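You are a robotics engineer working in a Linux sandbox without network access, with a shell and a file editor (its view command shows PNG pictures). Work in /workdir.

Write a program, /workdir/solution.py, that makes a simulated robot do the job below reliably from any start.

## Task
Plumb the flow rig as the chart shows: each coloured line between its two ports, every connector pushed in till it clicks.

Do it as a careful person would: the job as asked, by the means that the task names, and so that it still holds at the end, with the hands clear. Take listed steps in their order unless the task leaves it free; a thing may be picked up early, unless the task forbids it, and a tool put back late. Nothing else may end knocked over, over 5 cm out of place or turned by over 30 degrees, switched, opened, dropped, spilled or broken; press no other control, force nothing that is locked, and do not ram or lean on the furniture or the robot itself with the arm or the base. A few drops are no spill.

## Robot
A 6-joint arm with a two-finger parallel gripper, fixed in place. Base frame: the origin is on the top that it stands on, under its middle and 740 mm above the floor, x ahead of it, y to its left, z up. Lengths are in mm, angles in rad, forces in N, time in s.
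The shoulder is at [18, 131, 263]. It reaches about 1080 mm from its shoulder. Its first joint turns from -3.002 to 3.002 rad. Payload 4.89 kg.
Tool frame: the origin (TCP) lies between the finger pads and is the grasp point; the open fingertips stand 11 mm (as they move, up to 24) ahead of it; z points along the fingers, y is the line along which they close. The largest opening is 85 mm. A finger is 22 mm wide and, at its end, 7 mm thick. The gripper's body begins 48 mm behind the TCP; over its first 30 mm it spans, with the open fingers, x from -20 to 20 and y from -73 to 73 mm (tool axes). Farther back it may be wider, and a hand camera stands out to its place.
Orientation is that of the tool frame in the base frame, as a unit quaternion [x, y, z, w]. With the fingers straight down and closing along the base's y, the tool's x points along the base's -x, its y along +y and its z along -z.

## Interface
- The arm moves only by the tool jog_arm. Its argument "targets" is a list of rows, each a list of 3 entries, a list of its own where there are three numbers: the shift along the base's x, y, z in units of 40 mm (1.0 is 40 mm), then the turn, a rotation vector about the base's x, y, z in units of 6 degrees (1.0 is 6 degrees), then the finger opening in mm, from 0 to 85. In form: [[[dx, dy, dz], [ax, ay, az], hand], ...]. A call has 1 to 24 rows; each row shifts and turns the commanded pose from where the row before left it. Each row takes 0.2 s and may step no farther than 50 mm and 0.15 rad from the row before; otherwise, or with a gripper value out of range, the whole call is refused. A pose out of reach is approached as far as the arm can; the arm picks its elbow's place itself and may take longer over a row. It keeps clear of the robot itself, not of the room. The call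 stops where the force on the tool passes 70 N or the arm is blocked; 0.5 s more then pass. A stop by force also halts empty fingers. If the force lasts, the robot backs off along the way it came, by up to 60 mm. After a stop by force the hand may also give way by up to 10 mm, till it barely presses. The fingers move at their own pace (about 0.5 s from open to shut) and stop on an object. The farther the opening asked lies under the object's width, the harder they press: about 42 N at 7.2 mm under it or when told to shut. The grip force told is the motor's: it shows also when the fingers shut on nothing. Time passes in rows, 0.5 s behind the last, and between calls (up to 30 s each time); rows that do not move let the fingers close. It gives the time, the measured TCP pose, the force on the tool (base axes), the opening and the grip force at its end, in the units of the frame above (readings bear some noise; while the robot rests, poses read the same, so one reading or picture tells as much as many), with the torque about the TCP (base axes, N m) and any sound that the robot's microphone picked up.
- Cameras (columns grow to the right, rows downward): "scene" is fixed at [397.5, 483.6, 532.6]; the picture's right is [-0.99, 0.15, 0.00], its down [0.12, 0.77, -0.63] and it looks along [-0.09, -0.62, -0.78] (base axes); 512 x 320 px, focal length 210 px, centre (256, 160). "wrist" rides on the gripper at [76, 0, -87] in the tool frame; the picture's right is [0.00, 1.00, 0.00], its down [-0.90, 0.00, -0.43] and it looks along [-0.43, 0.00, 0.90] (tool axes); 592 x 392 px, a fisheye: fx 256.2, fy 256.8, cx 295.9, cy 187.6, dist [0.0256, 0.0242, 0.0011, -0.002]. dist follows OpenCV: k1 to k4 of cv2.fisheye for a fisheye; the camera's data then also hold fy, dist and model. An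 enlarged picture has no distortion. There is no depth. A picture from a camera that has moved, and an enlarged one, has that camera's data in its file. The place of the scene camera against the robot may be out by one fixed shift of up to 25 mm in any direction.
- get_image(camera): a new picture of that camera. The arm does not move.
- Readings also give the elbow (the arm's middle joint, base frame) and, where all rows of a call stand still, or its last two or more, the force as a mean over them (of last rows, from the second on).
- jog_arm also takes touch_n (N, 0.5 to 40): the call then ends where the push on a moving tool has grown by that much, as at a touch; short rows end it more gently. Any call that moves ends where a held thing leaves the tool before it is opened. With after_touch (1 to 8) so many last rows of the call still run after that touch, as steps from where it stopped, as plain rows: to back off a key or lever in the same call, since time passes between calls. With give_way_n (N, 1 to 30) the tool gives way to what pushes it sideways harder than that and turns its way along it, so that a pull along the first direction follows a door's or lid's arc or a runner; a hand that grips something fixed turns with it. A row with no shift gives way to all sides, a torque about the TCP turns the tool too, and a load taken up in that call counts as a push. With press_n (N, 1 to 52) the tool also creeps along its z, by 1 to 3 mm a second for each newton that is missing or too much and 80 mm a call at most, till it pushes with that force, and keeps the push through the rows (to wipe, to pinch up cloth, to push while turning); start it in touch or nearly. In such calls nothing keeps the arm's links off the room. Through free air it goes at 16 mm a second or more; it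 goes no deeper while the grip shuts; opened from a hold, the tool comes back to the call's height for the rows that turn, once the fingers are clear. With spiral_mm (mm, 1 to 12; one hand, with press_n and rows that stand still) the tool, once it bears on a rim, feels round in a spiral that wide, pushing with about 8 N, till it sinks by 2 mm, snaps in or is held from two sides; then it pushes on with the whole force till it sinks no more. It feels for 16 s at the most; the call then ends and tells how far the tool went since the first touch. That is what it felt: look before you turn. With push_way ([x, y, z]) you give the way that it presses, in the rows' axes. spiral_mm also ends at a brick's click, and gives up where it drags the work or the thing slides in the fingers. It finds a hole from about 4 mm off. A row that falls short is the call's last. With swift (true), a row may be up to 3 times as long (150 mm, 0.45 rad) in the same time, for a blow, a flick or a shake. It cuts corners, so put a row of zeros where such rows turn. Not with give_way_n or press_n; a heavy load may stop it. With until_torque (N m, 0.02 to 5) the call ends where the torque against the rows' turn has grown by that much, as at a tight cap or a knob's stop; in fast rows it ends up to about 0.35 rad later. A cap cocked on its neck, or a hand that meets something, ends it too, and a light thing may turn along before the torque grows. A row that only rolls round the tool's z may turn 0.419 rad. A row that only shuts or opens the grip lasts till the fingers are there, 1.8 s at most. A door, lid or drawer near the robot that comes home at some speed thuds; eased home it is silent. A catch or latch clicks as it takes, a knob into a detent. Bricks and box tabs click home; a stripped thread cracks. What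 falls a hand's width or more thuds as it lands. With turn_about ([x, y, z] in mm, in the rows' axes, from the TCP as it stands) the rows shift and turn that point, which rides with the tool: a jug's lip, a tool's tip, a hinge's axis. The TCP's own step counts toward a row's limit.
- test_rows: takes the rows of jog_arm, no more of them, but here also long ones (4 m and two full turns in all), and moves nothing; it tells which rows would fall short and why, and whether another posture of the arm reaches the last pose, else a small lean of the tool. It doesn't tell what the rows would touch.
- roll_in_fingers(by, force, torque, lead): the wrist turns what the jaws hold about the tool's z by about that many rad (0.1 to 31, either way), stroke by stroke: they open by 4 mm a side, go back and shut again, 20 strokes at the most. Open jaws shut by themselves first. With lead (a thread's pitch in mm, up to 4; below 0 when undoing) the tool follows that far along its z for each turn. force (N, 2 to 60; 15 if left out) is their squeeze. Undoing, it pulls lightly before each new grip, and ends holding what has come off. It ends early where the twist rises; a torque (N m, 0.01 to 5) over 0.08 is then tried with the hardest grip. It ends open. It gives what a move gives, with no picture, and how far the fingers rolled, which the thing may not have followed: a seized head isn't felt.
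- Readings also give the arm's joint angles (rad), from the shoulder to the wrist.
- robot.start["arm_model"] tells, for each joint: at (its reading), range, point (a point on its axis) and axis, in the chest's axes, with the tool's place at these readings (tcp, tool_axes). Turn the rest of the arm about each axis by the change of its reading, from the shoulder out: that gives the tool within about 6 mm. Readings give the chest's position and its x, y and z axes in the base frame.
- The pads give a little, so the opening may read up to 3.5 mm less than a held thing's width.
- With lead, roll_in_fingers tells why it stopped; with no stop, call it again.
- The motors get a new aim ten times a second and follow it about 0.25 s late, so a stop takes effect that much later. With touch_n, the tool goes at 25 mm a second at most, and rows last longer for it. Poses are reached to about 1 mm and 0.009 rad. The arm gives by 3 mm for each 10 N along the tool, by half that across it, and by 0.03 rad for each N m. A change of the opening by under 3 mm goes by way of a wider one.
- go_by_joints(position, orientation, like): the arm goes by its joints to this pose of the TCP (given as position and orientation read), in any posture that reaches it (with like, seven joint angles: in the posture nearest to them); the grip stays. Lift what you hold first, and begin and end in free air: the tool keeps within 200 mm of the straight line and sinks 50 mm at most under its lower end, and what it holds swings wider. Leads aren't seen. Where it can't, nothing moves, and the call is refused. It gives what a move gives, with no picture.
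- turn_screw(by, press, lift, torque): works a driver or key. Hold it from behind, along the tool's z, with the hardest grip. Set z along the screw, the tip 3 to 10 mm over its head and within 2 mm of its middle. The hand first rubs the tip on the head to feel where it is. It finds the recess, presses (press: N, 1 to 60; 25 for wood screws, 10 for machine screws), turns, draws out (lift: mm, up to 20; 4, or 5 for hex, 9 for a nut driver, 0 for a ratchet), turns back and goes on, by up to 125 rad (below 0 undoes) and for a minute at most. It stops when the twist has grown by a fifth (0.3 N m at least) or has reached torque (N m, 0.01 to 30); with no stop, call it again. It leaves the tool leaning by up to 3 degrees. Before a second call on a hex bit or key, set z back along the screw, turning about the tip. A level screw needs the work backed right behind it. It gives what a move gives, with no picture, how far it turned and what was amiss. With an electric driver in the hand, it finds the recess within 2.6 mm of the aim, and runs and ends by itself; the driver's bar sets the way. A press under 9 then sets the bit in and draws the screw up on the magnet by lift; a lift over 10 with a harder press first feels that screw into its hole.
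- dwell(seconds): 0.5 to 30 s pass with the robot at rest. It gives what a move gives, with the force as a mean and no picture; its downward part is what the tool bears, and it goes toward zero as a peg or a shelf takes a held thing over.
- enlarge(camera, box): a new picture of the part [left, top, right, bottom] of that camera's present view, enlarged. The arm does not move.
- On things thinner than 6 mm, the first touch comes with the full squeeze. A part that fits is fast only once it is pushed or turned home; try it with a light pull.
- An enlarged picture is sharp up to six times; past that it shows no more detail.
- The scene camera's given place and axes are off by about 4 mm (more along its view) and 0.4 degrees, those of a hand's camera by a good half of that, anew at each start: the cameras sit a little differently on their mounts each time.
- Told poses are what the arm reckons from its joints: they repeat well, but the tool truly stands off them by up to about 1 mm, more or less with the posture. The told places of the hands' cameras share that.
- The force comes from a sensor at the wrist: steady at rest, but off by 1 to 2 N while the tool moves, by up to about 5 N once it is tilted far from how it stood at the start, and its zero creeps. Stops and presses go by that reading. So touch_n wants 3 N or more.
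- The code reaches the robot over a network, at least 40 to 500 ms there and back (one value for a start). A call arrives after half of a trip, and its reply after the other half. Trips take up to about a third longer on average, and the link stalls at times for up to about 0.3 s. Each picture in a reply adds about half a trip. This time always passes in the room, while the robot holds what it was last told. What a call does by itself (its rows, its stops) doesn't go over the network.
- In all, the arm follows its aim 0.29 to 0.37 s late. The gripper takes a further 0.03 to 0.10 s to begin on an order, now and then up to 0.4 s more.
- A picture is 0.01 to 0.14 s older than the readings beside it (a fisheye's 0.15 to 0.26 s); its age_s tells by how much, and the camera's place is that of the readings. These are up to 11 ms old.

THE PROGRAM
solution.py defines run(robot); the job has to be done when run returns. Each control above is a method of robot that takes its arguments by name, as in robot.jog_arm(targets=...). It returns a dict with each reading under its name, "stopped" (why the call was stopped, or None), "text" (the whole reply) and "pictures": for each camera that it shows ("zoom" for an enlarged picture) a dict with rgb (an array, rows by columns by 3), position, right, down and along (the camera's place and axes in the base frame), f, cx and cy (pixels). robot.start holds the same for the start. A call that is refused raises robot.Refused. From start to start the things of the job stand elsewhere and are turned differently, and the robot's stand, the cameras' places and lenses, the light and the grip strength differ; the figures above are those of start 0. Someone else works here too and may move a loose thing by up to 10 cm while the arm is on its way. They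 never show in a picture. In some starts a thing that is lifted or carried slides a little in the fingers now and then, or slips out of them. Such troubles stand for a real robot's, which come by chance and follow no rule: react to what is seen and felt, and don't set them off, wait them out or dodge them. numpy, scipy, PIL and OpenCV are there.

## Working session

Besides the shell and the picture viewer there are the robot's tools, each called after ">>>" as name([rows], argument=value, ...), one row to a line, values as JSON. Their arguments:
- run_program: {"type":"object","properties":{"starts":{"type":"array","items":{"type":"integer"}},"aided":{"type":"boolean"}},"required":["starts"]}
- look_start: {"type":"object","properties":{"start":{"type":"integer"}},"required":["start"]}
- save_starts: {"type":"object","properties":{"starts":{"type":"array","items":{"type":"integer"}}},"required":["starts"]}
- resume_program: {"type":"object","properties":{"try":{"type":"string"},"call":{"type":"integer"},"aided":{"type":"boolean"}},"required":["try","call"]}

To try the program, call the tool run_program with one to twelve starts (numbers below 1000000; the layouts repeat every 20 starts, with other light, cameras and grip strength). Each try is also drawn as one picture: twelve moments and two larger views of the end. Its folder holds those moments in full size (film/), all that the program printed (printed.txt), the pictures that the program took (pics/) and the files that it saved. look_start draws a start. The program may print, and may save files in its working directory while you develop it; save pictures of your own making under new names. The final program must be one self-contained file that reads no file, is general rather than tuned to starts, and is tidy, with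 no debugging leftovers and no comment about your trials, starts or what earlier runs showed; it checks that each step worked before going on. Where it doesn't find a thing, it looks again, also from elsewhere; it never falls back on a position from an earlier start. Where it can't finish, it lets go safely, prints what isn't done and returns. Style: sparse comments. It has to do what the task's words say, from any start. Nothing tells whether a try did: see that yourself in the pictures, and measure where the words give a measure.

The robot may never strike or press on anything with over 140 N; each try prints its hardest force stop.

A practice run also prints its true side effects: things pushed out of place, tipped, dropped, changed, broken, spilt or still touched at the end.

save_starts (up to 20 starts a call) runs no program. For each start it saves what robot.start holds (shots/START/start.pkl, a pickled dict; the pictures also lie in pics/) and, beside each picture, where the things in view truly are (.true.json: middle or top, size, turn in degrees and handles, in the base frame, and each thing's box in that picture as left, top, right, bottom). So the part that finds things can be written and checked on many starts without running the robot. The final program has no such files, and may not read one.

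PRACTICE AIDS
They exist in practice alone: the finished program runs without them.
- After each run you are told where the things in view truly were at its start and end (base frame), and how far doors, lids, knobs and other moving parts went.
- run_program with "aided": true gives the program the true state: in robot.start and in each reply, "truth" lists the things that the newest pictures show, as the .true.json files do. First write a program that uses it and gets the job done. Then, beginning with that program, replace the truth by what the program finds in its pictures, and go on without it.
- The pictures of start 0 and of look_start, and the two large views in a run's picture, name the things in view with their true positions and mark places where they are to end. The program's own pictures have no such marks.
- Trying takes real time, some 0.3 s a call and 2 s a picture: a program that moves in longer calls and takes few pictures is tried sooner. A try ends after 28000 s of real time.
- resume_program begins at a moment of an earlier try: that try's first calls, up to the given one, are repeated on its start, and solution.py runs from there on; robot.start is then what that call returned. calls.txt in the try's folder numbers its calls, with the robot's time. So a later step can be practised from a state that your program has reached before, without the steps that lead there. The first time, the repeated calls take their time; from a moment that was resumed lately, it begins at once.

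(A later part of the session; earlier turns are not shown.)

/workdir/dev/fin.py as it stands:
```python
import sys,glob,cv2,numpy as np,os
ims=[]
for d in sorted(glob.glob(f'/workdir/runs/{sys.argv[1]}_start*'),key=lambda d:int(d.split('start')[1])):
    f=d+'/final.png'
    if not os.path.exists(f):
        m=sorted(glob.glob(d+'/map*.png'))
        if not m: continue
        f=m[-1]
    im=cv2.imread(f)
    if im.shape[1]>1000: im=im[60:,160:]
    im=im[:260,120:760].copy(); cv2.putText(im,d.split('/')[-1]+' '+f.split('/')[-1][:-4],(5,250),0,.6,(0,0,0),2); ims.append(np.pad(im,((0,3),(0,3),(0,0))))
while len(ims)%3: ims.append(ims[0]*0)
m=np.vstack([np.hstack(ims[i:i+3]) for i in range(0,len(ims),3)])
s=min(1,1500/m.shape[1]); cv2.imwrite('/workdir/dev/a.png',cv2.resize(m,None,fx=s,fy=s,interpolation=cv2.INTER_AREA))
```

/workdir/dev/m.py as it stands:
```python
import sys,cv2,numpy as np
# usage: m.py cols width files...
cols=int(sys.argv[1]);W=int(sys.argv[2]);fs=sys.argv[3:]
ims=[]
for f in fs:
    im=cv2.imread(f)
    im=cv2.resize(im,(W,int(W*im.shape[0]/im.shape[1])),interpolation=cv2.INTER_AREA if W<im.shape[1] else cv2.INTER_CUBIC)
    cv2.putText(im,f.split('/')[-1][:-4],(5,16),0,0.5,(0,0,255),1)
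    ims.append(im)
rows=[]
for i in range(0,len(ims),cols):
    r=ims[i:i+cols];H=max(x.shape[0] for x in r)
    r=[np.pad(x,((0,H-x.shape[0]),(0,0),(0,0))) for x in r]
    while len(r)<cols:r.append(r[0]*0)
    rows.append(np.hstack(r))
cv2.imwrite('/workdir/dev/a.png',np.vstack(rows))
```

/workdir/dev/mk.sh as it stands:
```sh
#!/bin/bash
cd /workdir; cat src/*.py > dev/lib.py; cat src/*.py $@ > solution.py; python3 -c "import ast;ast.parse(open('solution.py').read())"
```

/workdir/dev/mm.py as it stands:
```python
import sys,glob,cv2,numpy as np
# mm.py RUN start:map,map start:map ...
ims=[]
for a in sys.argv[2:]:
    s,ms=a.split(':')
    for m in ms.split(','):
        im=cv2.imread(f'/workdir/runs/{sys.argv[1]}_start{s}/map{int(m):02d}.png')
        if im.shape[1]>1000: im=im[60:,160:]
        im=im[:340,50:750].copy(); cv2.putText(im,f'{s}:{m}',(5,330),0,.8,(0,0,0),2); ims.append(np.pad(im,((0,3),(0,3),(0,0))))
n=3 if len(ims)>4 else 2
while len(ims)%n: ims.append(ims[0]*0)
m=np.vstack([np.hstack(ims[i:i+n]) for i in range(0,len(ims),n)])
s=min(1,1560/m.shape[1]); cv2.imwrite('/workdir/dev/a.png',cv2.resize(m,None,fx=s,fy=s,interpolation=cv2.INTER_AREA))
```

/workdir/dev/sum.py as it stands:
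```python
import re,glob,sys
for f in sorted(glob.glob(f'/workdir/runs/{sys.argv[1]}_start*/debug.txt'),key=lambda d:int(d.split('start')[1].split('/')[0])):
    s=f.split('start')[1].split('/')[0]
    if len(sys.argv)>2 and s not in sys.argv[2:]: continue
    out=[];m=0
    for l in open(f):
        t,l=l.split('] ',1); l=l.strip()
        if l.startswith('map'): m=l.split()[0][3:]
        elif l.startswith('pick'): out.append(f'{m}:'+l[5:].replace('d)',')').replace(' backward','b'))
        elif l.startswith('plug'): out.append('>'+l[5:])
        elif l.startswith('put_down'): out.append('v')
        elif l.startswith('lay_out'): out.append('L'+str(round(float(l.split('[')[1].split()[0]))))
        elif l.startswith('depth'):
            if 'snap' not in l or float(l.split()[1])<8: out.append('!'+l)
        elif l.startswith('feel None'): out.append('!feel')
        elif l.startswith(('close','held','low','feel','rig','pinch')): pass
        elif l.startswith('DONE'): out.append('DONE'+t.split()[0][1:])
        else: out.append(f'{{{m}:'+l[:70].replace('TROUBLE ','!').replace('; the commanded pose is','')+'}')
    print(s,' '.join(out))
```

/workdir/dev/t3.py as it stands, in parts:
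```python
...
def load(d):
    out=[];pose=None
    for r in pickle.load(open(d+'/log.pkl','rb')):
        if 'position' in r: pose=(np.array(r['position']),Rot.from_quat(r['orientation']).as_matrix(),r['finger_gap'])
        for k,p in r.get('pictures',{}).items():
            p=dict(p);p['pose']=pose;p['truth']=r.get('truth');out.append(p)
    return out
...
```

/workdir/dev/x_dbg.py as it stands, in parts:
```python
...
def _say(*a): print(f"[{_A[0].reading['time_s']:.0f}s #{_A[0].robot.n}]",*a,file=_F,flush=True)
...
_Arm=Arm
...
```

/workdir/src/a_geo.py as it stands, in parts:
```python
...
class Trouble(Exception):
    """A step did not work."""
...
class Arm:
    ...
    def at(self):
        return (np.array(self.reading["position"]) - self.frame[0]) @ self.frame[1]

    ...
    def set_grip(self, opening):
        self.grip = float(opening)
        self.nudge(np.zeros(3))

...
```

```bash
cd /workdir && cat > dev/x_chaos.py <<'E'


_rng=[None]; _drops=[0]
_jog=_Arm.jog
def _chaos_jog(self,steps,**o):
    if _rng[0] is None:
        _rng[0]=np.random.default_rng(int(abs(self.robot.start['pictures']['scene']['position'][0])*1000)+CHAOS_SEED)
        _drops[0]=DROPS
        if _rng[0].random()<NOCLEAR:
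            globals()['clear_zone']=lambda *a:False
            print('no clearing'); _say('noclear')
    r=_rng[0]
    if _drops[0] and self.grip==0 and self.gap>1 and not o and len(steps)>8 and r.random()<PDROP:
        zs=self.at[2]+np.cumsum([s[0][2] for s in steps]); ok=np.flatnonzero(zs>60)
        if len(ok):
            n=r.choice(ok)+1; _drops[0]-=1
            _jog(self,steps[:n]); _say('DROP',self.at.round())
            self.set_grip(22)
            raise Trouble('injected')
    return _jog(self,steps,**o)
_Arm.jog=_chaos_jog
E
cat > dev/x_c1.py <<'E'
CHAOS_SEED,DROPS,PDROP,NOCLEAR=1,3,0.25,0.5
E
dev/mk.sh dev/x_log.py dev/x_dbg.py dev/x_chaos.py dev/x_c1.py && python3 -c "
import sys; sys.path.insert(0,'dev'); import lib; print('ok')"
```

```text
ok
```

>>> run_program(starts=[5,18,0,1,2,7,8,12,15,17,9,6])

```text
start 5: the program ran to its end; ended at 879 s after 606 calls; force stops 0; side effects: none; picture: runs/022_start5/film.png
truly, at the start (base frame, mm): blue line middle [160.0, 555.0, 3.0]; blue luer connector middle [252.0, 509.0, 6.0], turned -129.0 degrees; blue luer connector middle [224.0, 475.0, 6.0], turned -129.0 degrees; red line middle [-42.0, 503.0, 3.0]; red luer connector middle [52.0, 461.0, 6.0], turned -127.0 degrees; red luer connector middle [26.0, 425.0, 6.0], turned -126.0 degrees; yellow line middle [273.0, 645.0, 3.0]; yellow luer connector middle [375.0, 628.0, 6.0], turned -112.0 degrees; yellow luer connector middle [358.0, 587.0, 6.0], turned -112.0 degrees; green line middle [77.0, 445.0, 3.0]; green luer connector middle [178.0, 425.0, 6.0], turned -113.0 degrees; green luer connector middle [161.0, 385.0, 6.0], turned -113.0 degrees
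truly, at the end (base frame, mm): blue line middle [307.0, 609.0, 24.0]; blue luer connector middle [423.0, 595.0, 45.0], turned -135.0 degrees; blue luer connector middle [321.0, 493.0, 45.0], turned -135.0 degrees; red line middle [272.0, 574.0, 24.0]; red luer connector middle [388.0, 560.0, 45.0], turned -135.0 degrees; red luer connector middle [285.0, 457.0, 45.0], turned -135.0 degrees; yellow line middle [149.0, 457.0, 24.0]; yellow luer connector middle [250.0, 422.0, 45.0], turned -135.0 degrees; yellow luer connector middle [183.0, 355.0, 45.0], turned -136.0 degrees; green line middle [45.0, 317.0, 29.0]; green luer connector middle [147.0, 319.0, 45.0], turned 45.0 degrees; green luer connector middle [73.0, 245.0, 44.0], turned 44.0 degrees; plumbing chart middle [404.0, 220.0, 193.0], turned -133.0 degrees
no clearing
Looking again: injected
Looking again: there is no room for the fingers
Looking again: injected
Looking again: injected
Looking again: there is no room for the fingers
All lines are plugged as the chart shows.

start 18: the program ran to its end; ended at 708 s after 518 calls; force stops 0; side effects: none; picture: runs/022_start18/film.png
truly, at the start (base frame, mm): blue line middle [761.0, 10.0, 4.0]; blue luer connector middle [775.0, -92.0, 6.0], turned 172.0 degrees; blue luer connector middle [731.0, -86.0, 6.0], turned 172.0 degrees; red line middle [641.0, 103.0, 3.0]; yellow line middle [848.0, 1.0, 3.0]; yellow luer connector middle [877.0, -98.0, 6.0], turned -176.0 degrees; yellow luer connector middle [833.0, -101.0, 6.0], turned -176.0 degrees; green line middle [727.0, 112.0, 3.0]; plumbing chart middle [738.0, -394.0, 193.0], turned 178.0 degrees
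truly, at the end (base frame, mm): blue line middle [897.0, -38.0, 23.0]; blue luer connector middle [970.0, -128.0, 45.0], turned -180.0 degrees; blue luer connector middle [825.0, -128.0, 45.0], turned 180.0 degrees; red line middle [915.0, -6.0, 29.0]; red luer connector middle [827.0, -41.0, 6.0], turned -48.0 degrees; red luer connector middle [920.0, -128.0, 45.0], turned -180.0 degrees; yellow line middle [678.0, -33.0, 23.0]; yellow luer connector middle [725.0, -128.0, 45.0], turned -180.0 degrees; yellow luer connector middle [630.0, -128.0, 45.0], turned -180.0 degrees; green line middle [526.0, -33.0, 22.0]; green luer connector middle [580.0, -128.0, 44.0], turned -180.0 degrees; green luer connector middle [475.0, -128.0, 45.0], turned 180.0 degrees; plumbing chart middle [738.0, -394.0, 193.0], turned 178.0 degrees
Looking again: injected
Looking again: injected
Looking again: injected
The rig is not plumbed: still to plug: red in port 5

start 0: the program ran to its end; ended at 840 s after 524 calls; force stops 0; side effects: none; picture: runs/022_start0/film.png
truly, at the start (base frame, mm): blue line middle [795.0, 48.0, 4.0]; blue luer connector middle [774.0, -52.0, 6.0], turned 157.0 degrees; blue luer connector middle [733.0, -34.0, 6.0], turned 154.0 degrees; red line middle [509.0, 23.0, 3.0]; red luer connector middle [577.0, -55.0, 6.0], turned -151.0 degrees; red luer connector middle [538.0, -76.0, 6.0], turned -151.0 degrees; yellow line middle [849.0, 24.0, 3.0]; yellow luer connector middle [869.0, -78.0, 6.0], turned 179.0 degrees; yellow luer connector middle [824.0, -76.0, 6.0], turned 176.0 degrees; green line middle [682.0, 53.0, 3.0]; green luer connector middle [670.0, -49.0, 6.0], turned 161.0 degrees; green luer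 connector middle [628.0, -35.0, 6.0], turned 161.0 degrees
truly, at the end (base frame, mm): blue line middle [900.0, -37.0, 23.0]; blue luer connector middle [970.0, -128.0, 44.0], turned -179.0 degrees; blue luer connector middle [825.0, -128.0, 45.0], turned 179.0 degrees; red line middle [926.0, -3.0, 30.0]; red luer connector middle [838.0, -23.0, 6.0], turned -50.0 degrees; red luer connector middle [920.0, -128.0, 45.0], turned 180.0 degrees; yellow line middle [679.0, -33.0, 23.0]; yellow luer connector middle [725.0, -128.0, 45.0], turned -180.0 degrees; yellow luer connector middle [630.0, -128.0, 45.0], turned 180.0 degrees; green line middle [529.0, -33.0, 23.0]; green luer connector middle [580.0, -128.0, 45.0], turned -180.0 degrees; green luer connector middle [475.0, -128.0, 45.0], turned 180.0 degrees; plumbing chart middle [811.0, -387.0, 193.0], turned 177.0 degrees
no clearing
Looking again: injected
Looking again: injected
Looking again: injected
Looking again: stopped in row 8: the held thing left the tool; the commanded pose is now the measured one
The rig is not plumbed: still to plug: red in port 5

start 1: the program ran to its end; ended at 707 s after 434 calls; force stops 0; side effects: none; picture: runs/022_start1/film.png
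truly, at the start (base frame, mm): blue line middle [855.0, 33.0, 3.0]; red line middle [560.0, 47.0, 4.0]; red luer connector middle [575.0, -54.0, 6.0], turned 178.0 degrees; red luer connector middle [529.0, -52.0, 6.0], turned 173.0 degrees; yellow line middle [962.0, 6.0, 3.0]; green line middle [600.0, 20.0, 3.0]; green luer connector middle [674.0, -50.0, 6.0], turned -147.0 degrees; green luer connector middle [638.0, -75.0, 6.0], turned -146.0 degrees
truly, at the end (base frame, mm): blue line middle [898.0, -37.0, 24.0]; blue luer connector middle [970.0, -129.0, 45.0], turned -180.0 degrees; blue luer connector middle [825.0, -129.0, 45.0], turned 180.0 degrees; red line middle [849.0, -37.0, 23.0]; red luer connector middle [920.0, -129.0, 45.0], turned 180.0 degrees; red luer connector middle [775.0, -129.0, 45.0], turned 180.0 degrees; yellow line middle [675.0, -33.0, 23.0]; yellow luer connector middle [725.0, -129.0, 45.0], turned -180.0 degrees; yellow luer connector middle [630.0, -129.0, 45.0], turned -180.0 degrees; green line middle [528.0, -33.0, 23.0]; green luer connector middle [580.0, -129.0, 45.0], turned -180.0 degrees; green luer connector middle [475.0, -129.0, 45.0], turned 180.0 degrees; plumbing chart middle [735.0, -381.0, 193.0], turned 174.0 degrees
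no clearing
Looking again: injected
Looking again: injected
Looking again: injected
Looking again: there is no room for the fingers
All lines are plugged as the chart shows.

start 2: the program ran to its end; ended at 603 s after 497 calls; force stops 0; side effects: none; picture: runs/022_start2/film.png
truly, at the start (base frame, mm): blue line middle [209.0, 607.0, 3.0]; blue luer connector middle [296.0, 554.0, 6.0], turned -134.0 degrees; blue luer connector middle [265.0, 522.0, 6.0], turned -134.0 degrees; red line middle [43.0, 468.0, 3.0]; red luer connector middle [87.0, 375.0, 6.0], turned -166.0 degrees; red luer connector middle [45.0, 365.0, 6.0], turned -166.0 degrees; yellow line middle [192.0, 691.0, 3.0]; yellow luer connector middle [292.0, 665.0, 6.0], turned -117.0 degrees; yellow luer connector middle [272.0, 626.0, 6.0], turned -117.0 degrees; green line middle [128.0, 577.0, 3.0]; green luer connector middle [168.0, 482.0, 6.0], turned -170.0 degrees; green luer connector middle [124.0, 474.0, 6.0], turned -170.0 degrees; plumbing chart middle [427.0, 261.0, 193.0], turned -137.0 degrees
truly, at the end (base frame, mm): blue line middle [307.0, 609.0, 25.0]; blue luer connector middle [423.0, 595.0, 45.0], turned -135.0 degrees; blue luer connector middle [321.0, 493.0, 45.0], turned -135.0 degrees; red line middle [294.0, 642.0, 29.0]; red luer connector middle [260.0, 557.0, 6.0], turned 5.0 degrees; red luer connector middle [388.0, 560.0, 45.0], turned -135.0 degrees; yellow line middle [147.0, 455.0, 23.0]; yellow luer connector middle [250.0, 422.0, 45.0], turned -135.0 degrees; yellow luer connector middle [183.0, 355.0, 45.0], turned -135.0 degrees; green line middle [44.0, 351.0, 26.0]; green luer connector middle [147.0, 319.0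, 45.0], turned -135.0 degrees; green luer connector middle [73.0, 245.0, 45.0], turned -135.0 degrees; plumbing chart middle [427.0, 261.0, 193.0], turned -137.0 degrees
no clearing
Looking again: there is no room for the fingers
Looking again: there is no room for the fingers
Looking again: there is no room for the fingers
The rig is not plumbed: still to plug: red in port 5

start 7: the program ran to its end; ended at 766 s after 463 calls; force stops 0; side effects: none; picture: runs/022_start7/film.png
truly, at the start (base frame, mm): blue line middle [172.0, 533.0, 3.0]; blue luer connector middle [277.0, 547.0, 6.0], turned -95.0 degrees; blue luer connector middle [265.0, 489.0, 6.0], turned -100.0 degrees; red line middle [33.0, 385.0, 3.0]; red luer connector middle [78.0, 292.0, 6.0], turned -166.0 degrees; red luer connector middle [35.0, 282.0, 6.0], turned -166.0 degrees; yellow line middle [247.0, 693.0, 3.0]; yellow luer connector middle [348.0, 676.0, 6.0], turned -112.0 degrees; yellow luer connector middle [332.0, 635.0, 6.0], turned -112.0 degrees; green line middle [145.0, 550.0, 5.0]; green luer connector middle [195.0, 460.0, 6.0], turned -159.0 degrees; green luer connector middle [150.0, 447.0, 6.0], turned -169.0 degrees
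truly, at the end (base frame, mm): blue line middle [307.0, 609.0, 24.0]; blue luer connector middle [423.0, 595.0, 45.0], turned -135.0 degrees; blue luer connector middle [321.0, 493.0, 45.0], turned -135.0 degrees; red line middle [273.0, 575.0, 24.0]; red luer connector middle [388.0, 560.0, 45.0], turned -135.0 degrees; red luer connector middle [285.0, 457.0, 45.0], turned -135.0 degrees; yellow line middle [149.0, 456.0, 23.0]; yellow luer connector middle [250.0, 422.0, 45.0], turned -135.0 degrees; yellow luer connector middle [183.0, 355.0, 45.0], turned -135.0 degrees; green line middle [42.0, 349.0, 26.0]; green luer connector middle [73.0, 245.0, 45.0], turned -135.0 degrees; plumbing chart middle [421.0, 248.0, 193.0], turned -140.0 degrees
Looking again: injected
Looking again: injected
Looking again: injected
All lines are plugged as the chart shows.

start 8: the program ran to its end; ended at 2076 s after 1209 calls; force stops 0; side effects: none; picture: runs/022_start8/film.png
truly, at the start (base frame, mm): blue line middle [168.0, 552.0, 3.0]; blue luer connector middle [266.0, 524.0, 6.0], turned -119.0 degrees; blue luer connector middle [245.0, 485.0, 6.0], turned -119.0 degrees; red line middle [21.0, 475.0, 3.0]; red luer connector middle [91.0, 401.0, 6.0], turned -148.0 degrees; red luer connector middle [59.0, 380.0, 6.0], turned -147.0 degrees; yellow line middle [237.0, 630.0, 3.0]; yellow luer connector middle [337.0, 607.0, 6.0], turned -115.0 degrees; yellow luer connector middle [318.0, 568.0, 6.0], turned -115.0 degrees; green line middle [88.0, 537.0, 5.0]; green luer connector middle [173.0, 489.0, 7.0], turned 66.0 degrees; green luer connector middle [148.0, 457.0, 6.0], turned 33.0 degrees
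truly, at the end (base frame, mm): blue line middle [307.0, 609.0, 24.0]; blue luer connector middle [423.0, 595.0, 45.0], turned -135.0 degrees; blue luer connector middle [321.0, 493.0, 45.0], turned -135.0 degrees; red line middle [273.0, 575.0, 24.0]; red luer connector middle [388.0, 560.0, 45.0], turned -135.0 degrees; red luer connector middle [285.0, 457.0, 45.0], turned -135.0 degrees; yellow line middle [147.0, 455.0, 23.0]; yellow luer connector middle [250.0, 422.0, 45.0], turned -135.0 degrees; yellow luer connector middle [183.0, 355.0, 45.0], turned -135.0 degrees; green line middle [50.0, 299.0, 27.0]; green luer connector middle [147.0, 319.0, 45.0], turned 45.0 degrees; green luer connector middle [73.0, 245.0, 45.0], turned 44.0 degrees; plumbing chart middle [392.0, 204.0, 193.0], turned -133.0 degrees
no clearing
Looking again: injected
Looking again: injected
Looking again: injected
Looking again: the arm fell short of its goal
Looking again: the arm fell short of its goal
Looking again: there is no room for the fingers
All lines are plugged as the chart shows.

start 12: the program ran to its end; ended at 840 s after 537 calls; force stops 0; side effects: none; picture: runs/022_start12/film.png
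truly, at the start (base frame, mm): blue line middle [878.0, 11.0, 8.0]; red line middle [549.0, 97.0, 3.0]; red luer connector middle [579.0, -1.0, 6.0], turned -175.0 degrees; red luer connector middle [536.0, -5.0, 6.0], turned -175.0 degrees; yellow line middle [918.0, 106.0, 3.0]; green line middle [661.0, 0.0, 3.0]; plumbing chart middle [723.0, -382.0, 193.0], turned -180.0 degrees
truly, at the end (base frame, mm): blue line middle [894.0, -47.0, 33.0]; blue luer connector middle [970.0, -128.0, 45.0], turned 0.0 degrees; blue luer connector middle [826.0, -128.0, 45.0], turned -3.0 degrees; red line middle [852.0, -37.0, 23.0]; red luer connector middle [920.0, -129.0, 45.0], turned -180.0 degrees; red luer connector middle [775.0, -129.0, 45.0], turned 180.0 degrees; yellow line middle [685.0, -37.0, 35.0]; yellow luer connector middle [725.0, -128.0, 45.0], turned 0.0 degrees; yellow luer connector middle [630.0, -129.0, 45.0], turned 0.0 degrees; green line middle [527.0, -32.0, 25.0]; green luer connector middle [580.0, -128.0, 45.0], turned -180.0 degrees; green luer connector middle [475.0, -128.0, 45.0], turned 180.0 degrees; plumbing chart middle [723.0, -382.0, 193.0], turned -180.0 degrees
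Looking again: injected
Looking again: stopped in row 8: the held thing left the tool; the commanded pose is now the measured one
Looking again: injected
Looking again: injected
Looking again: stopped in row 8: the held thing left the tool; the commanded pose is now the measured one
All lines are plugged as the chart shows.

start 15: the program ran to its end; ended at 876 s after 607 calls; force stops 0; side effects: none; picture: runs/022_start15/film.png
truly, at the start (base frame, mm): blue line middle [179.0, 575.0, 6.0]; blue luer connector middle [245.0, 500.0, 6.0], turned -145.0 degrees; blue luer connector middle [209.0, 475.0, 6.0], turned -145.0 degrees; red line middle [65.0, 399.0, 3.0]; red luer connector middle [106.0, 305.0, 6.0], turned -169.0 degrees; red luer connector middle [63.0, 296.0, 6.0], turned -169.0 degrees; yellow line middle [152.0, 669.0, 3.0]; yellow luer connector middle [238.0, 612.0, 6.0], turned -136.0 degrees; yellow luer connector middle [207.0, 581.0, 6.0], turned -136.0 degrees; green line middle [61.0, 567.0, 3.0]; green luer connector middle [161.0, 542.0, 6.0], turned -116.0 degrees; green luer connector middle [141.0, 503.0, 6.0], turned -116.0 degrees
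truly, at the end (base frame, mm): blue line middle [256.0, 594.0, 17.0]; blue luer connector middle [350.0, 592.0, 7.0], turned -121.0 degrees; blue luer connector middle [321.0, 493.0, 45.0], turned -135.0 degrees; red line middle [272.0, 575.0, 24.0]; red luer connector middle [388.0, 560.0, 45.0], turned -135.0 degrees; red luer connector middle [285.0, 457.0, 45.0], turned -135.0 degrees; yellow line middle [147.0, 455.0, 24.0]; yellow luer connector middle [250.0, 422.0, 45.0], turned -135.0 degrees; yellow luer connector middle [183.0, 355.0, 45.0], turned -135.0 degrees; green line middle [42.0, 349.0, 23.0]; green luer connector middle [147.0, 319.0, 45.0], turned -135.0 degrees; green luer connector middle [73.0, 245.0, 45.0], turned -135.0 degrees; plumbing chart middle [432.0, 243.0, 193.0], turned -133.0 degrees
Looking again: injected
Looking again: injected
Looking again: injected
Looking again: there is no room for the fingers
The rig is not plumbed: still to plug: blue in port 8

start 17: the program ran to its end; ended at 910 s after 557 calls; force stops 0; side effects: none; picture: runs/022_start17/film.png
truly, at the start (base frame, mm): blue line middle [131.0, 519.0, 4.0]; blue luer connector middle [233.0, 510.0, 6.0], turned -108.0 degrees; blue luer connector middle [220.0, 468.0, 6.0], turned -108.0 degrees; red line middle [-59.0, 387.0, 3.0]; red luer connector middle [41.0, 366.0, 6.0], turned -114.0 degrees; red luer connector middle [24.0, 326.0, 6.0], turned -114.0 degrees; yellow line middle [260.0, 634.0, 3.0]; yellow luer connector middle [349.0, 582.0, 6.0], turned -133.0 degrees; yellow luer connector middle [319.0, 550.0, 6.0], turned -133.0 degrees; green line middle [124.0, 516.0, 6.0]; green luer connector middle [154.0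, 423.0, 7.0], turned 26.0 degrees; green luer connector middle [124.0, 417.0, 6.0], turned -5.0 degrees
truly, at the end (base frame, mm): blue line middle [310.0, 609.0, 26.0]; blue luer connector middle [321.0, 493.0, 45.0], turned 45.0 degrees; blue luer connector middle [423.0, 595.0, 45.0], turned 45.0 degrees; red line middle [312.0, 577.0, 30.0]; red luer connector middle [388.0, 560.0, 45.0], turned 45.0 degrees; red luer connector middle [286.0, 458.0, 45.0], turned 41.0 degrees; yellow line middle [149.0, 456.0, 24.0]; yellow luer connector middle [250.0, 422.0, 45.0], turned -135.0 degrees; yellow luer connector middle [183.0, 355.0, 45.0], turned -135.0 degrees; green line middle [57.0, 349.0, 28.0]; green luer connector middle [73.0, 245.0, 45.0], turned 44.0 degrees; plumbing chart middle [490.0, 268.0, 193.0], turned -137.0 degrees
no clearing
Looking again: injected
Looking again: injected
Looking again: injected
All lines are plugged as the chart shows.

start 9: the program ran to its end; ended at 780 s after 483 calls; force stops 0; side effects: none; picture: runs/022_start9/film.png
truly, at the start (base frame, mm): blue line middle [145.0, 592.0, 3.0]; blue luer connector middle [246.0, 577.0, 6.0], turned -111.0 degrees; blue luer connector middle [231.0, 536.0, 6.0], turned -111.0 degrees; red line middle [61.0, 420.0, 3.0]; red luer connector middle [138.0, 351.0, 6.0], turned -144.0 degrees; red luer connector middle [103.0, 325.0, 6.0], turned -144.0 degrees; yellow line middle [350.0, 728.0, 3.0]; yellow luer connector middle [410.0, 644.0, 6.0], turned -157.0 degrees; yellow luer connector middle [369.0, 627.0, 6.0], turned -157.0 degrees; green line middle [62.0, 563.0, 3.0]; green luer connector middle [159.0, 528.0, 6.0], turned -122.0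 degrees; green luer connector middle [136.0, 491.0, 6.0], turned -122.0 degrees; plumbing chart middle [392.0, 192.0, 193.0], turned -133.0 degrees
truly, at the end (base frame, mm): blue line middle [307.0, 609.0, 24.0]; blue luer connector middle [423.0, 595.0, 45.0], turned -135.0 degrees; blue luer connector middle [321.0, 493.0, 45.0], turned -135.0 degrees; red line middle [275.0, 577.0, 24.0]; red luer connector middle [388.0, 560.0, 45.0], turned -135.0 degrees; red luer connector middle [285.0, 457.0, 45.0], turned -135.0 degrees; yellow line middle [148.0, 456.0, 23.0]; yellow luer connector middle [250.0, 422.0, 45.0], turned -135.0 degrees; yellow luer connector middle [183.0, 355.0, 45.0], turned -135.0 degrees; green line middle [42.0, 348.0, 26.0]; green luer connector middle [147.0, 319.0, 45.0], turned -135.0 degrees; green luer connector middle [73.0, 245.0, 45.0], turned -135.0 degrees; plumbing chart middle [392.0, 192.0, 193.0], turned -133.0 degrees
no clearing
Looking again: injected
Looking again: injected
Looking again: injected
All lines are plugged as the chart shows.

start 6: the program ran to its end; ended at 866 s after 534 calls; force stops 0; side effects: none; picture: runs/022_start6/film.png
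truly, at the start (base frame, mm): blue line middle [767.0, 28.0, 3.0]; blue luer connector middle [791.0, -71.0, 6.0], turned -179.0 degrees; blue luer connector middle [747.0, -72.0, 6.0], turned -179.0 degrees; red line middle [563.0, 103.0, 4.0]; red luer connector middle [566.0, 1.0, 6.0], turned 6.0 degrees; red luer connector middle [531.0, 14.0, 7.0], turned -29.0 degrees; yellow line middle [842.0, 32.0, 3.0]; yellow luer connector middle [900.0, -53.0, 6.0], turned -158.0 degrees; yellow luer connector middle [859.0, -69.0, 6.0], turned -158.0 degrees; green line middle [639.0, 54.0, 3.0]; plumbing chart middle [666.0, -387.0, 193.0], turned 179.0 degrees
truly, at the end (base frame, mm): blue line middle [898.0, -37.0, 24.0]; blue luer connector middle [970.0, -128.0, 45.0], turned -179.0 degrees; blue luer connector middle [825.0, -128.0, 45.0], turned -180.0 degrees; red line middle [815.0, -74.0, 39.0]; red luer connector middle [920.0, -128.0, 45.0], turned 1.0 degrees; red luer connector middle [775.0, -128.0, 45.0], turned 0.0 degrees; yellow line middle [678.0, -33.0, 27.0]; yellow luer connector middle [630.0, -128.0, 45.0], turned 0.0 degrees; yellow luer connector middle [725.0, -128.0, 45.0], turned 1.0 degrees; green line middle [527.0, -32.0, 25.0]; green luer connector middle [580.0, -128.0, 45.0], turned -179.0 degrees; green luer connector middle [475.0, -128.0, 45.0], turned -180.0 degrees; plumbing chart middle [666.0, -387.0, 193.0], turned 179.0 degrees
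Looking again: injected
Looking again: injected
Looking again: injected
Looking again: stopped in row 9: the held thing left the tool; the commanded pose is now the measured one
All lines are plugged as the chart shows.
```

```bash
cd /workdir && python3 dev/sum.py 022 18 0 2 15 8 | cut -c1-2600; python3 dev/fin.py 022 >/dev/null 2>&1; for s in 18 0 2 15; do ls runs/022_start$s/map*.png | wc -l; done
```

```text
0 {0:noclear} 1:G(195,92,-109) L-35 {1:DROP [197.  77. 201.]} {1:!injected} 2:G(199,72,-128) L-35 >1 3:G(-23,113,-133) >0 {3:DROP [  0.  95. 115.]} {3:!injected} 4:G(-19,68,-129) >0 {4:DROP [ -8.  83. 115.]} {4:!injected} 5:G(-23,56,-125) >0 6:Y(393,64,-91) L160 >3 7:Y(148,73,-119) >2 8:B(299,89,-113) L406 {8:!stopped in row 8: the held thing left the tool; the commanded } 9:B(297,87,-119) L406 >7 10:B(397,101,-134) >5 11:R(63,64,-59) L315 >6 {12:tube r 36 80 False} {12:no shift} {13:tube r 36 80 False} {13:no shift} {13:idle} {14:tube r 36 80 False} {14:no shift} {15:tube r 36 80 False} {15:no shift} {15:idle} {16:tube r 36 80 False} {16:no shift} {17:tube r 36 80 False} {17:no shift} {17:idle}
2 {0:noclear} 1:G(234,112,-125) L5 >1 2:G(-4,82,-123) >0 3:Y(410,142,-72) L245 >2 4:Y(306,213,4) >3 5:B(375,73,-90) >7 6:B(345,80,-139) >5 7:R(64,117,-122) L315 >6 {8:tube r 36 80 False} {8:no shift} 9:R(353,100,-130) {9:!there is no room for the fingers} {10:tube r 36 80 False} {10:no shift} {11:tube r 36 80 False} {11:no shift} {11:idle} 12:R(353,101,-130) {12:!there is no room for the fingers} {13:tube r 36 80 False} {13:no shift} {14:tube r 36 80 False} {14:no shift} {14:idle} 15:R(353,100,-130) {15:!there is no room for the fingers} {16:tube r 36 80 False} {16:no shift} {17:tube r 36 80 False} {17:no shift} {17:idle}
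8 {0:noclear} 1:G(243,114,-70) L15 >1 {2:DROP [152. 123. 131.]} {2:!injected} {3:tube g 90 80 True [  0. 178.]} 4:G(-4,117,167)b v {4:DROP [ 14. 148. 115.]} {4:!injected} 5:G(9,124,163)b v {5:DROP [ -9. 153. 116.]} {5:!injected} 6:G(19,117,167)b v {6:!the arm fell short of its goal} 7:G(46,106,178)b v {7:!the arm fell short of its goal} {8:tube g 89 80 False} {8:no shift} {9:tube g 95 80 False} {9:no shift} 9:Y(402,67,-70) L235 >2 {10:tube g 90 80 False} {10:no shift} {11:tube g 95 80 False} {11:no shift} 11:Y(255,75,-62) >3 {12:tube g 90 80 False} {12:no shift} {13:tube g 95 80 False} {13:no shift} 13:B(334,73,-83) >7 {14:tube g 89 80 False} {14:no shift} {15:tube g 95 80 False} {15:no shift} 15:B(350,96,-144) >5 {16:tube g 90 80 False} {16:no shift} {17:tube g 95 80 False} {17:no shift} {17:tube r 111 80 True [283. 219.]} 18:G(51,75,-160)b {18:!there is no room for the fingers} {19:tube g 88 80 True [ 12. 214.]} 20:G(47,190,150)b v 21:G(12,144,-149)b v 22:G(-26,162,-149)b v {23:tube g 48 80 True [  6. 130.]} {24:tube g 53 80 True [-15. 170.]} 25:G(8,177,-157)b v {26:tube g 51 80 True [-17. 160.]} 27:G(23,196,-176)b v {28:tube g 50 80 True [-24. 160.]} 29:G(14,188,-167)b v {30:tube g 46 80 True [ -6. 141.]} {31:tube g 49 80 True [ 36. 152.]} {32:tube g 55 80 True [ -9. 169.]} 33:G(6,181,-165)b v {34:tube g 48 80 True [-22. 165.]} 35:G(25,192,-172)b v {36:tube g 49 80 True [-18. 157.]} {37:tube g 47 80 True [ 18. 149.]} {38:tube g 85 80 True [-21. 160.]} 39:G(-2,164,-147)b v {40:tube g 87 80 True [-25. 146.]} {41:tube g 47 80 True [ 12. 171.]} {42:tube g 52 80 True [-27. 136.]} {43:tube g 47 80 True [  8. 165.]} {44:tube g 49 80 True [-33. 172.]} 45:G(-17,139,-124) >0 46:R(158,213,-69) L315 >6 47:R(330,107,-129) >4 {47:check 1 False True t 235} DONE2073s
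15 1:R(28,54,-124) v 2:R(20,82,-71) v 3:G(229,146,-71) L90 >0 4:G(90,84,-55) >1 5:Y(375,155,-91) L160 {5:DROP [365.  68. 410.]} {5:!injected} {6:tube y 91 80 True [245. 184.]} 7:B(258,78,-100) L440 {7:DROP [259.  70. 230.]} {7:!injected} 8:B(291,67,-75) L406 {8:DROP [425.  74. 330.]} {8:!injected} 9:Y(242,138,-100) >2 10:Y(334,128,-27) >3 11:B(436,138,152)b v 12:R(-45,104,-91) L356 >6 13:R(353,105,-135) >4 14:B(463,132,-136) {14:!there is no room for the fingers} {15:tube b 89 80 True [483. 168.]} 16:B(404,67,-93) L490 >5 {17:tube b 97 80 False} {18:tube b 103 80 False} {18:idle} {19:tube b 97 80 False} {20:tube b 103 80 False} {20:idle} {21:tube b 97 80 False} {22:tube b 103 80 False} {22:idle}
18 1:G(219,156,-97) L90 {1:DROP [220. 161. 115.]} {1:!injected} {2:tube g 111 80 True [ 92. 157.]} 3:G(89,111,-102) L90 {3:DROP [ 91.  26. 410.]} {3:!injected} {4:tube g 92 80 True [ 94. 157.]} {5:DROP [137. 121.  82.]} {5:!injected} 6:G(77,82,-105) >0 7:G(147,72,-79) >1 8:Y(402,43,-86) L150 >3 9:Y(123,51,-111) >2 10:B(298,53,-67) L405 >7 11:B(384,111,-140) >5 12:R(110,144,-103) L305 >6 {13:tube r 36 80 False} {13:no shift} {14:tube r 36 80 False} {14:no shift} {14:idle} {15:tube r 36 80 False} {15:no shift} {16:tube r 36 80 False} {16:no shift} {16:idle} {17:tube r 36 80 False} {17:no shift} {18:tube r 36 80 False} {18:no shift} {18:idle}
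18
17
17
22
```

```bash
cd /workdir && python3 dev/mm.py 022 0:11,12 2:7,8 18:12,13 15:16,17 8:6,8,20,27
```

```text
(no output)
```

View /workdir/dev/a.png

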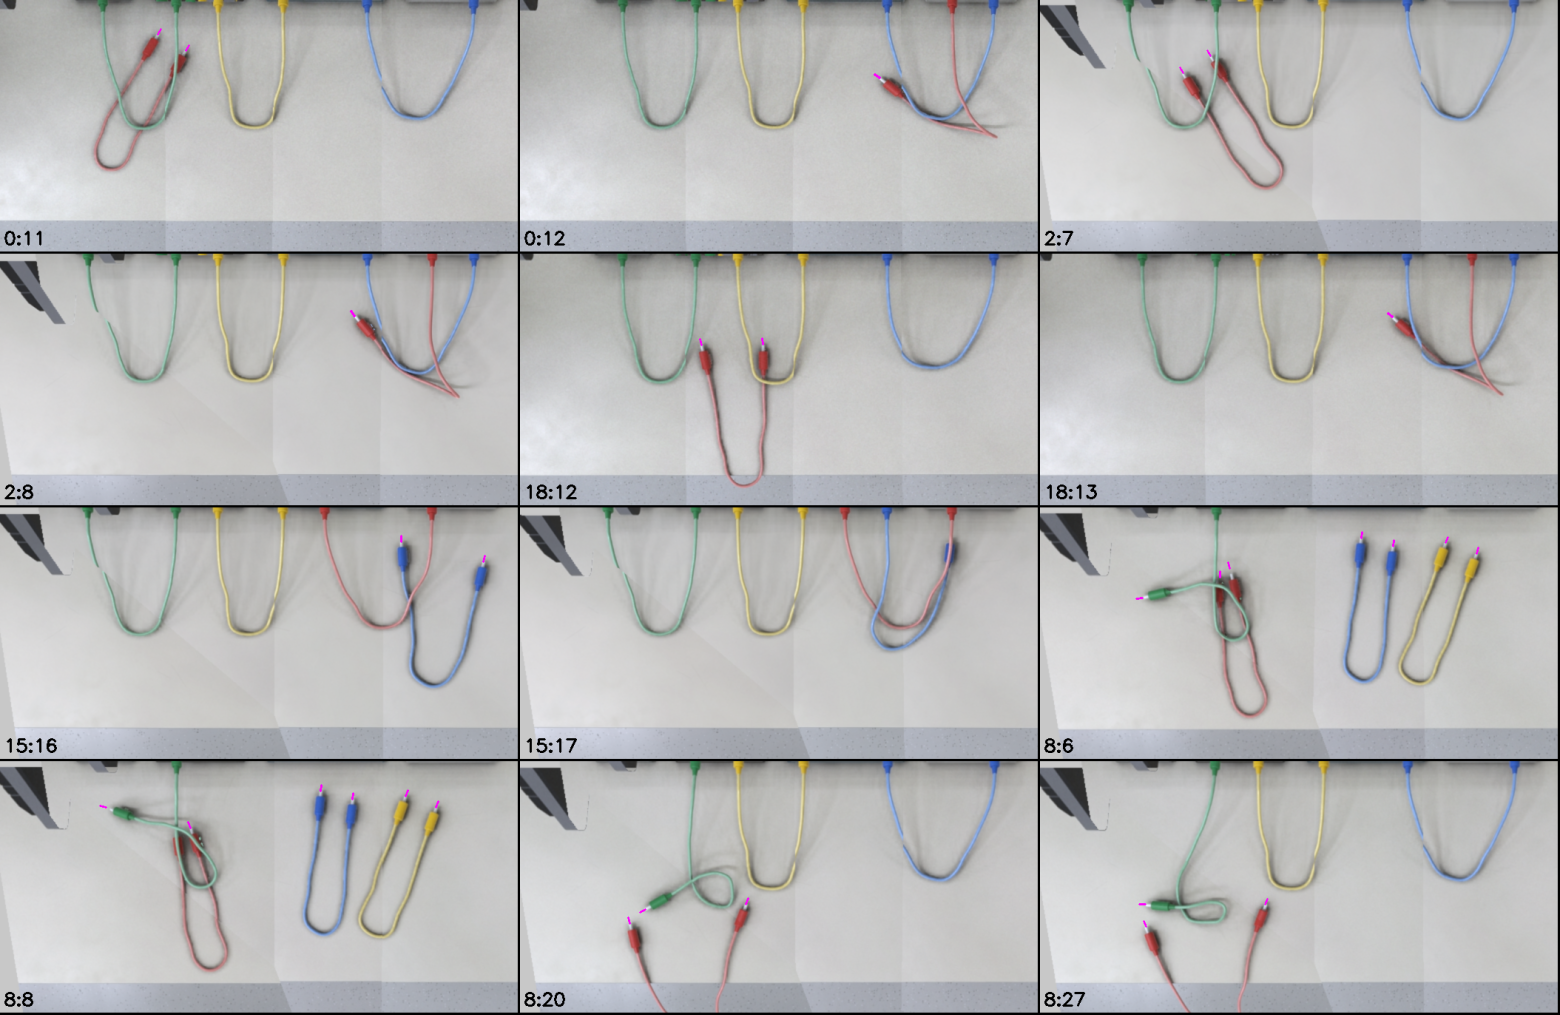

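```bash
cd /workdir && python3 dev/mm.py 022 6:1 8:1,2 12:1 17:1 18:1 ; grep -n "fell short" -B3 runs/022_start8/debug.txt | cut -c1-160; python3 dev/sum.py 022 5 1 12 17 6 7 9| cut -c1-900
```

```text
40-[301s #174]  low [0.4 0.1 3.3] [-0.3  1.6  0.8]
41-[303s #175]  held [-24.   0.   0.] pitch -0.0 fit 1.00 gap 12.0 t 52
42-[303s #175] put_down [ -1.1 150.7  25.9]
43:[305s #176] TROUBLE the arm fell short of its goal
--
47-[344s #197]  low [0.2 0.6 0.8] [0.  1.9 1. ]
48-[346s #198]  held [-24.   0.   0.] pitch -0.0 fit 1.00 gap 12.0 t 60
49-[346s #198] put_down [  5.6 139.   25.9]
50:[348s #199] TROUBLE the arm fell short of its goal
1 {0:noclear} 1:G(198,91,-57) L-5 >1 2:G(-8,89,-122) >0 {2:DROP [ -1.  95. 115.]} {2:!injected} 3:G(-21,66,-127) >0 4:Y(444,55,-102) L245 >2 5:Y(254,84,-54) >3 6:B(335,83,-128) >7 {6:DROP [392.  90. 115.]} {6:!injected} 7:B(388,63,-112) >7 8:B(324,114,-154) >5 9:R(54,89,-97) L315 {9:DROP [112.  60. 409.]} {9:!injected} 10:R(109,110,3) {10:!there is no room for the fingers} 11:R(72,187,19) L315 >6 12:R(316,102,-122) >4 DONE703s
5 {0:noclear} 1:G(201,66,-69) L14 {1:DROP [ 31.  29. 410.]} {1:!injected} 2:Y(483,71,-67) L180 >3 3:Y(162,70,-119) >2 4:B(312,73,-84) >7 5:B(345,112,-150) >5 6:R(117,129,-139) {6:!there is no room for the fingers} 7:R(85,163,-137) L315 {7:DROP [ 91. 168. 115.]} {7:!injected} 8:R(72,166,-130) L315 {8:DROP [ 78.  70. 230.]} {8:!injected} {9:tube r 91 80 True [268. 189.]} {10:tube g 92 80 True [  5. 185.]} 11:G(9,79,-83) >1 12:G(10,122,165)b v 13:G(-3,154,-151)b v {14:tube g 89 80 False} {14:no shift} {15:tube g 95 80 False} {15:no shift} 15:R(269,145,-88) L315 >6 16:G(30,78,-150) {16:!there is no room for the fingers} {17:tube g 90 80 True [ 65. 219.]} 18:G(78,148,131)b v 19:G(29,152,-145) >0 20:R(340,103,-127) >4 DONE876s
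6 1:R(57,156,-118) v 2:R(13,171,-21) v {2:DROP [ -9. 155. 115.]} {2:!injected} 3:G(156,92,-86) >0 4:G(175,103,-30) >1 5:Y(425,87,-68) L160 {5:DROP [422.  76. 201.]} {5:!injected} 6:Y(418,71,-104) L160 {6:DROP [166.  26. 410.]} {6:!injected} 7:Y(174,47,-116) L225 >2 {8:tube y 90 80 True [224. 153.]} {9:tube y 90 80 True [240. 124.]} 10:Y(260,86,-58) >3 11:B(316,69,-89) >7 12:B(347,100,-146) >5 13:R(-21,126,-48) L315 >6 {14:tube r 68 80 True [304. 190.]} {15:tube r 87 80 True [309. 146.]} 16:R(322,113,-127) >4 {16:!stopped in row 9: the held thing left the tool; the commanded } 17:R(328,104,-119) >4 DONE862s
7 1:R(-2,64,-121) v 2:R(14,68,-77) v 3:G(196,100,-124) >0 {3:DROP [201. 104. 115.]} {3:!injected} 4:G(198,97,-109) >0 5:G(149,121,-28) >1 6:Y(497,123,-67) L160 {6:DROP [179.  75. 330.]} {6:!injected} {7:DROP [166.  96.  82.]} {7:!injected} 8:Y(167,51,-102) L160 >3 9:Y(137,105,-123) >2 10:B(356,82,-50) >7 11:B(359,84,-137) >5 12:R(-47,105,-91) L315 >6 13:R(332,94,-128) >4 DONE763s
9 {0:noclear} 1:G(259,153,-77) L14 {1:DROP [258.  70. 350.]} {1:!injected} 2:G(219,61,-124) L14 {2:DROP [223.  70. 410.]} {2:!injected} 3:G(283,100,-146) L14 {3:DROP [ 74.  35. 410.]} {3:!injected} 4:Y(478,76,-112) L274 >2 5:Y(295,125,-33) >3 {6:tube b 89 80 True [371. 118.]} {7:tube b 90 80 True [348. 157.]} 8:B(385,93,-94) >7 9:B(345,96,-143) >5 {10:tube r 92 80 True [280. 248.]} {11:tube g 89 80 True [ 97. 225.]} 12:G(117,69,-95) L14 >1 13:G(-38,119,-130) >0 14:R(302,134,-77) L315 >6 15:R(326,96,-131) >4 DONE777s
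12 1:R(60,136,-85) v {1:DROP [-46. 121. 115.]} {1:!injected} 2:R(-29,101,-91) v 3:R(86,136,-38) v 4:G(139,49,-105) >0 5:G(139,75,-47) >1 {5:!stopped in row 8: the held thing left the tool; the commanded } 6:G(126,63,-47) >1 7:Y(457,141,-92) L160 {7:DROP [160.  25. 394.]} {7:!injected} {8:tube y 92 80 True [152. 206.]} 9:Y(158,113,-79) >3 {9:DROP [250.  95. 115.]} {9:!injected} 10:Y(243,49,-81) >3 11:Y(159,113,-172) >2 {11:!stopped in row 8: the held thing left the tool; the commanded } 12:Y(167,73,-164) >2 13:B(358,67,-112) >7 14:B(400,127,170) >5 15:R(-45,105,-91) L325 >6 16:R(347,98,-131) >4 DONE837s
17 {0:noclear} 1:G(156,98,-140) L120 >0 {2:tube g 67 80 True [ 96. 154.]} 3:G(105,103,-1) >1 4:Y(432,58,-88) L109 {4:DROP [432.  70. 365.]} {4:!injected} {5:tube y 91 80 True [265. 160.]} 6:Y(377,85,-75) L109 {6:DROP [191.  39. 409.]} {6:!injected} {7:tube r 91 80 True [162. 109.]} 8:R(161,65,-89) L420 >4 {9:tube r 89 80 True [426. 204.]} 10:R(380,110,-53) >6 {10:DROP [445.  95. 115.]} {10:!injected} 11:R(418,98,-47) >6 {12:tube b 16 80 False} {12:no shift} {12:tube b 88 80 True [431. 194.]} {13:tube y 91 80 True [147. 204.]} {14:tube y 91 80 True [196. 149.]} 15:Y(196,105,-92) >3 16:Y(122,87,-126) >2 17:B(327,135,-127) L490 >5 {18:tube b 89 80 True [509. 179.]} 19:B(529,161,-29) >7 DONE908s
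```

View /workdir/dev/a.png

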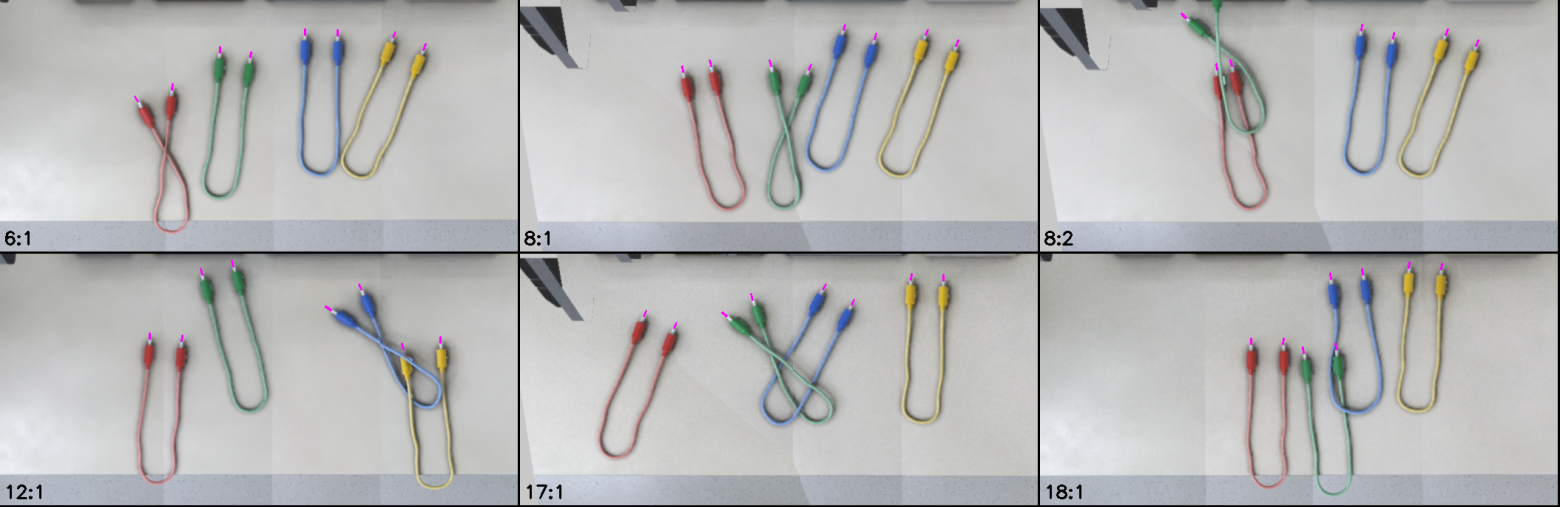

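```bash
cd /workdir && awk '/^#17[56] /,/^#177 /' runs/022_start8/replies.txt | grep -v "chest\|ft_torque\|elbow" | cut -c1-300; python3 - <<'E'
import pickle
s=pickle.load(open('/workdir/shots/0/start.pkl','rb'))
print(s['arm_model']['range'])
E
```

```text
#175 jog_arm {'rows': 3, 'sum': [0.0, 0.0, 0.0], 'grip': 0.0}
time_s: 302.9
position: [3.1, 327.6, 28.6]
orientation: [-0.304, 0.925, 0.072, 0.215]
contact_force: [-1.2, 1.5, 1.2]
mean force: [-1.23, 1.24, 1.28]
finger_gap: 12.0
grip_force: 30.7
joint angles: [1.602, 0.649, 0.0, 2.71, 3.634, 1.941, 0.916]
joints allow a turn about the tool's z of: [2.094, -3.84]
#176 jog_arm {'rows': 21, 'sum': [-30.3, 15.6, 27.3], 'grip': 0.0}
time_s: 305.1
position: [-3.0, 331.1, 114.6]
orientation: [-0.465, 0.861, 0.099, 0.179]
contact_force: [-0.4, 0.3, 0.9]
finger_gap: 12.0
grip_force: 30.6
joint angles: [1.496, 0.148, 0.0, 2.777, 3.292, 1.763, 0.469]
out of reach, approached as far as the arm can: row 7 (row 7: the arm would meet the robot's body; short by 2.0 mm and 0.122 rad)
joints allow a turn about the tool's z of: [2.443, -3.491]
#177 jog_arm {'rows': 10, 'sum': [0.0, 0.0, 0.0], 'grip': 0.0}
[[-2.96706, 2.96706], [-1.65806, 1.95477], [0.0, 0.0], [0.03491, 2.86234], [-1.15192, 4.76475], [-2.96706, 2.96706], [-3.05433, 3.05433]]
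```

```bash
cd /workdir && tail -12 runs/022_start8/debug.txt | cut -c1-150; grep -n "heard" runs/022_start8/replies.txt | cut -c1-120 | tail -12; ls runs/022_start8/t23[2-6]*; python3 dev/m.py 3 1200 runs/022_start8/t233* runs/022_start8/t234* runs/022_start8/t235*
```

```text
[1926s #1115]  feel [ 0.6 -0.   0.5] [ 0.5 -0.1 -0.8] pitch -0.1 fit 1.00 t 226
[1939s #1122]  depth 9.3 ['snap'] [-0.1 -9.2  0. ]
[1953s #1132] map47 R(330,107,-129d)
[1953s #1132] pick R(330,107,-129d) 
[1960s #1136]  close R(332,106,-129d) z 5.7 pitch -1 fit 0.93 (False, 0, 0)
[1969s #1141]  low [0.3 0.5 2.2] [-0.3  0.7  1.2]
[1971s #1143]  held [ 2.7 -0.  -2.7] pitch 1.7 fit 1.00 gap 11.6 t 229
[1971s #1143] plug 4
[1985s #1150]  feel [0.4 0.  0.4] [ 1.1 -0.  -1.6] pitch 0.4 fit 1.00 t 232
[1998s #1157]  depth 9.0 ['snap'] [-0.2 -8.9 -0. ]
[2025s #1172]  check 1 False True t 235
[2073s #1208] DONE cpu 146
489:heard: snap
1828:heard: thud
2248:heard: snap
2654:heard: snap
3060:heard: snap
3466:heard: snap
9429:heard: snap
9821:heard: snap
10185:heard: snap
runs/022_start8/t232_0_held.jpg
runs/022_start8/t233_0_conn.jpg
runs/022_start8/t234_0_conn.jpg
runs/022_start8/t235_0_conn.jpg
runs/022_start8/t236_0_conn.jpg
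```

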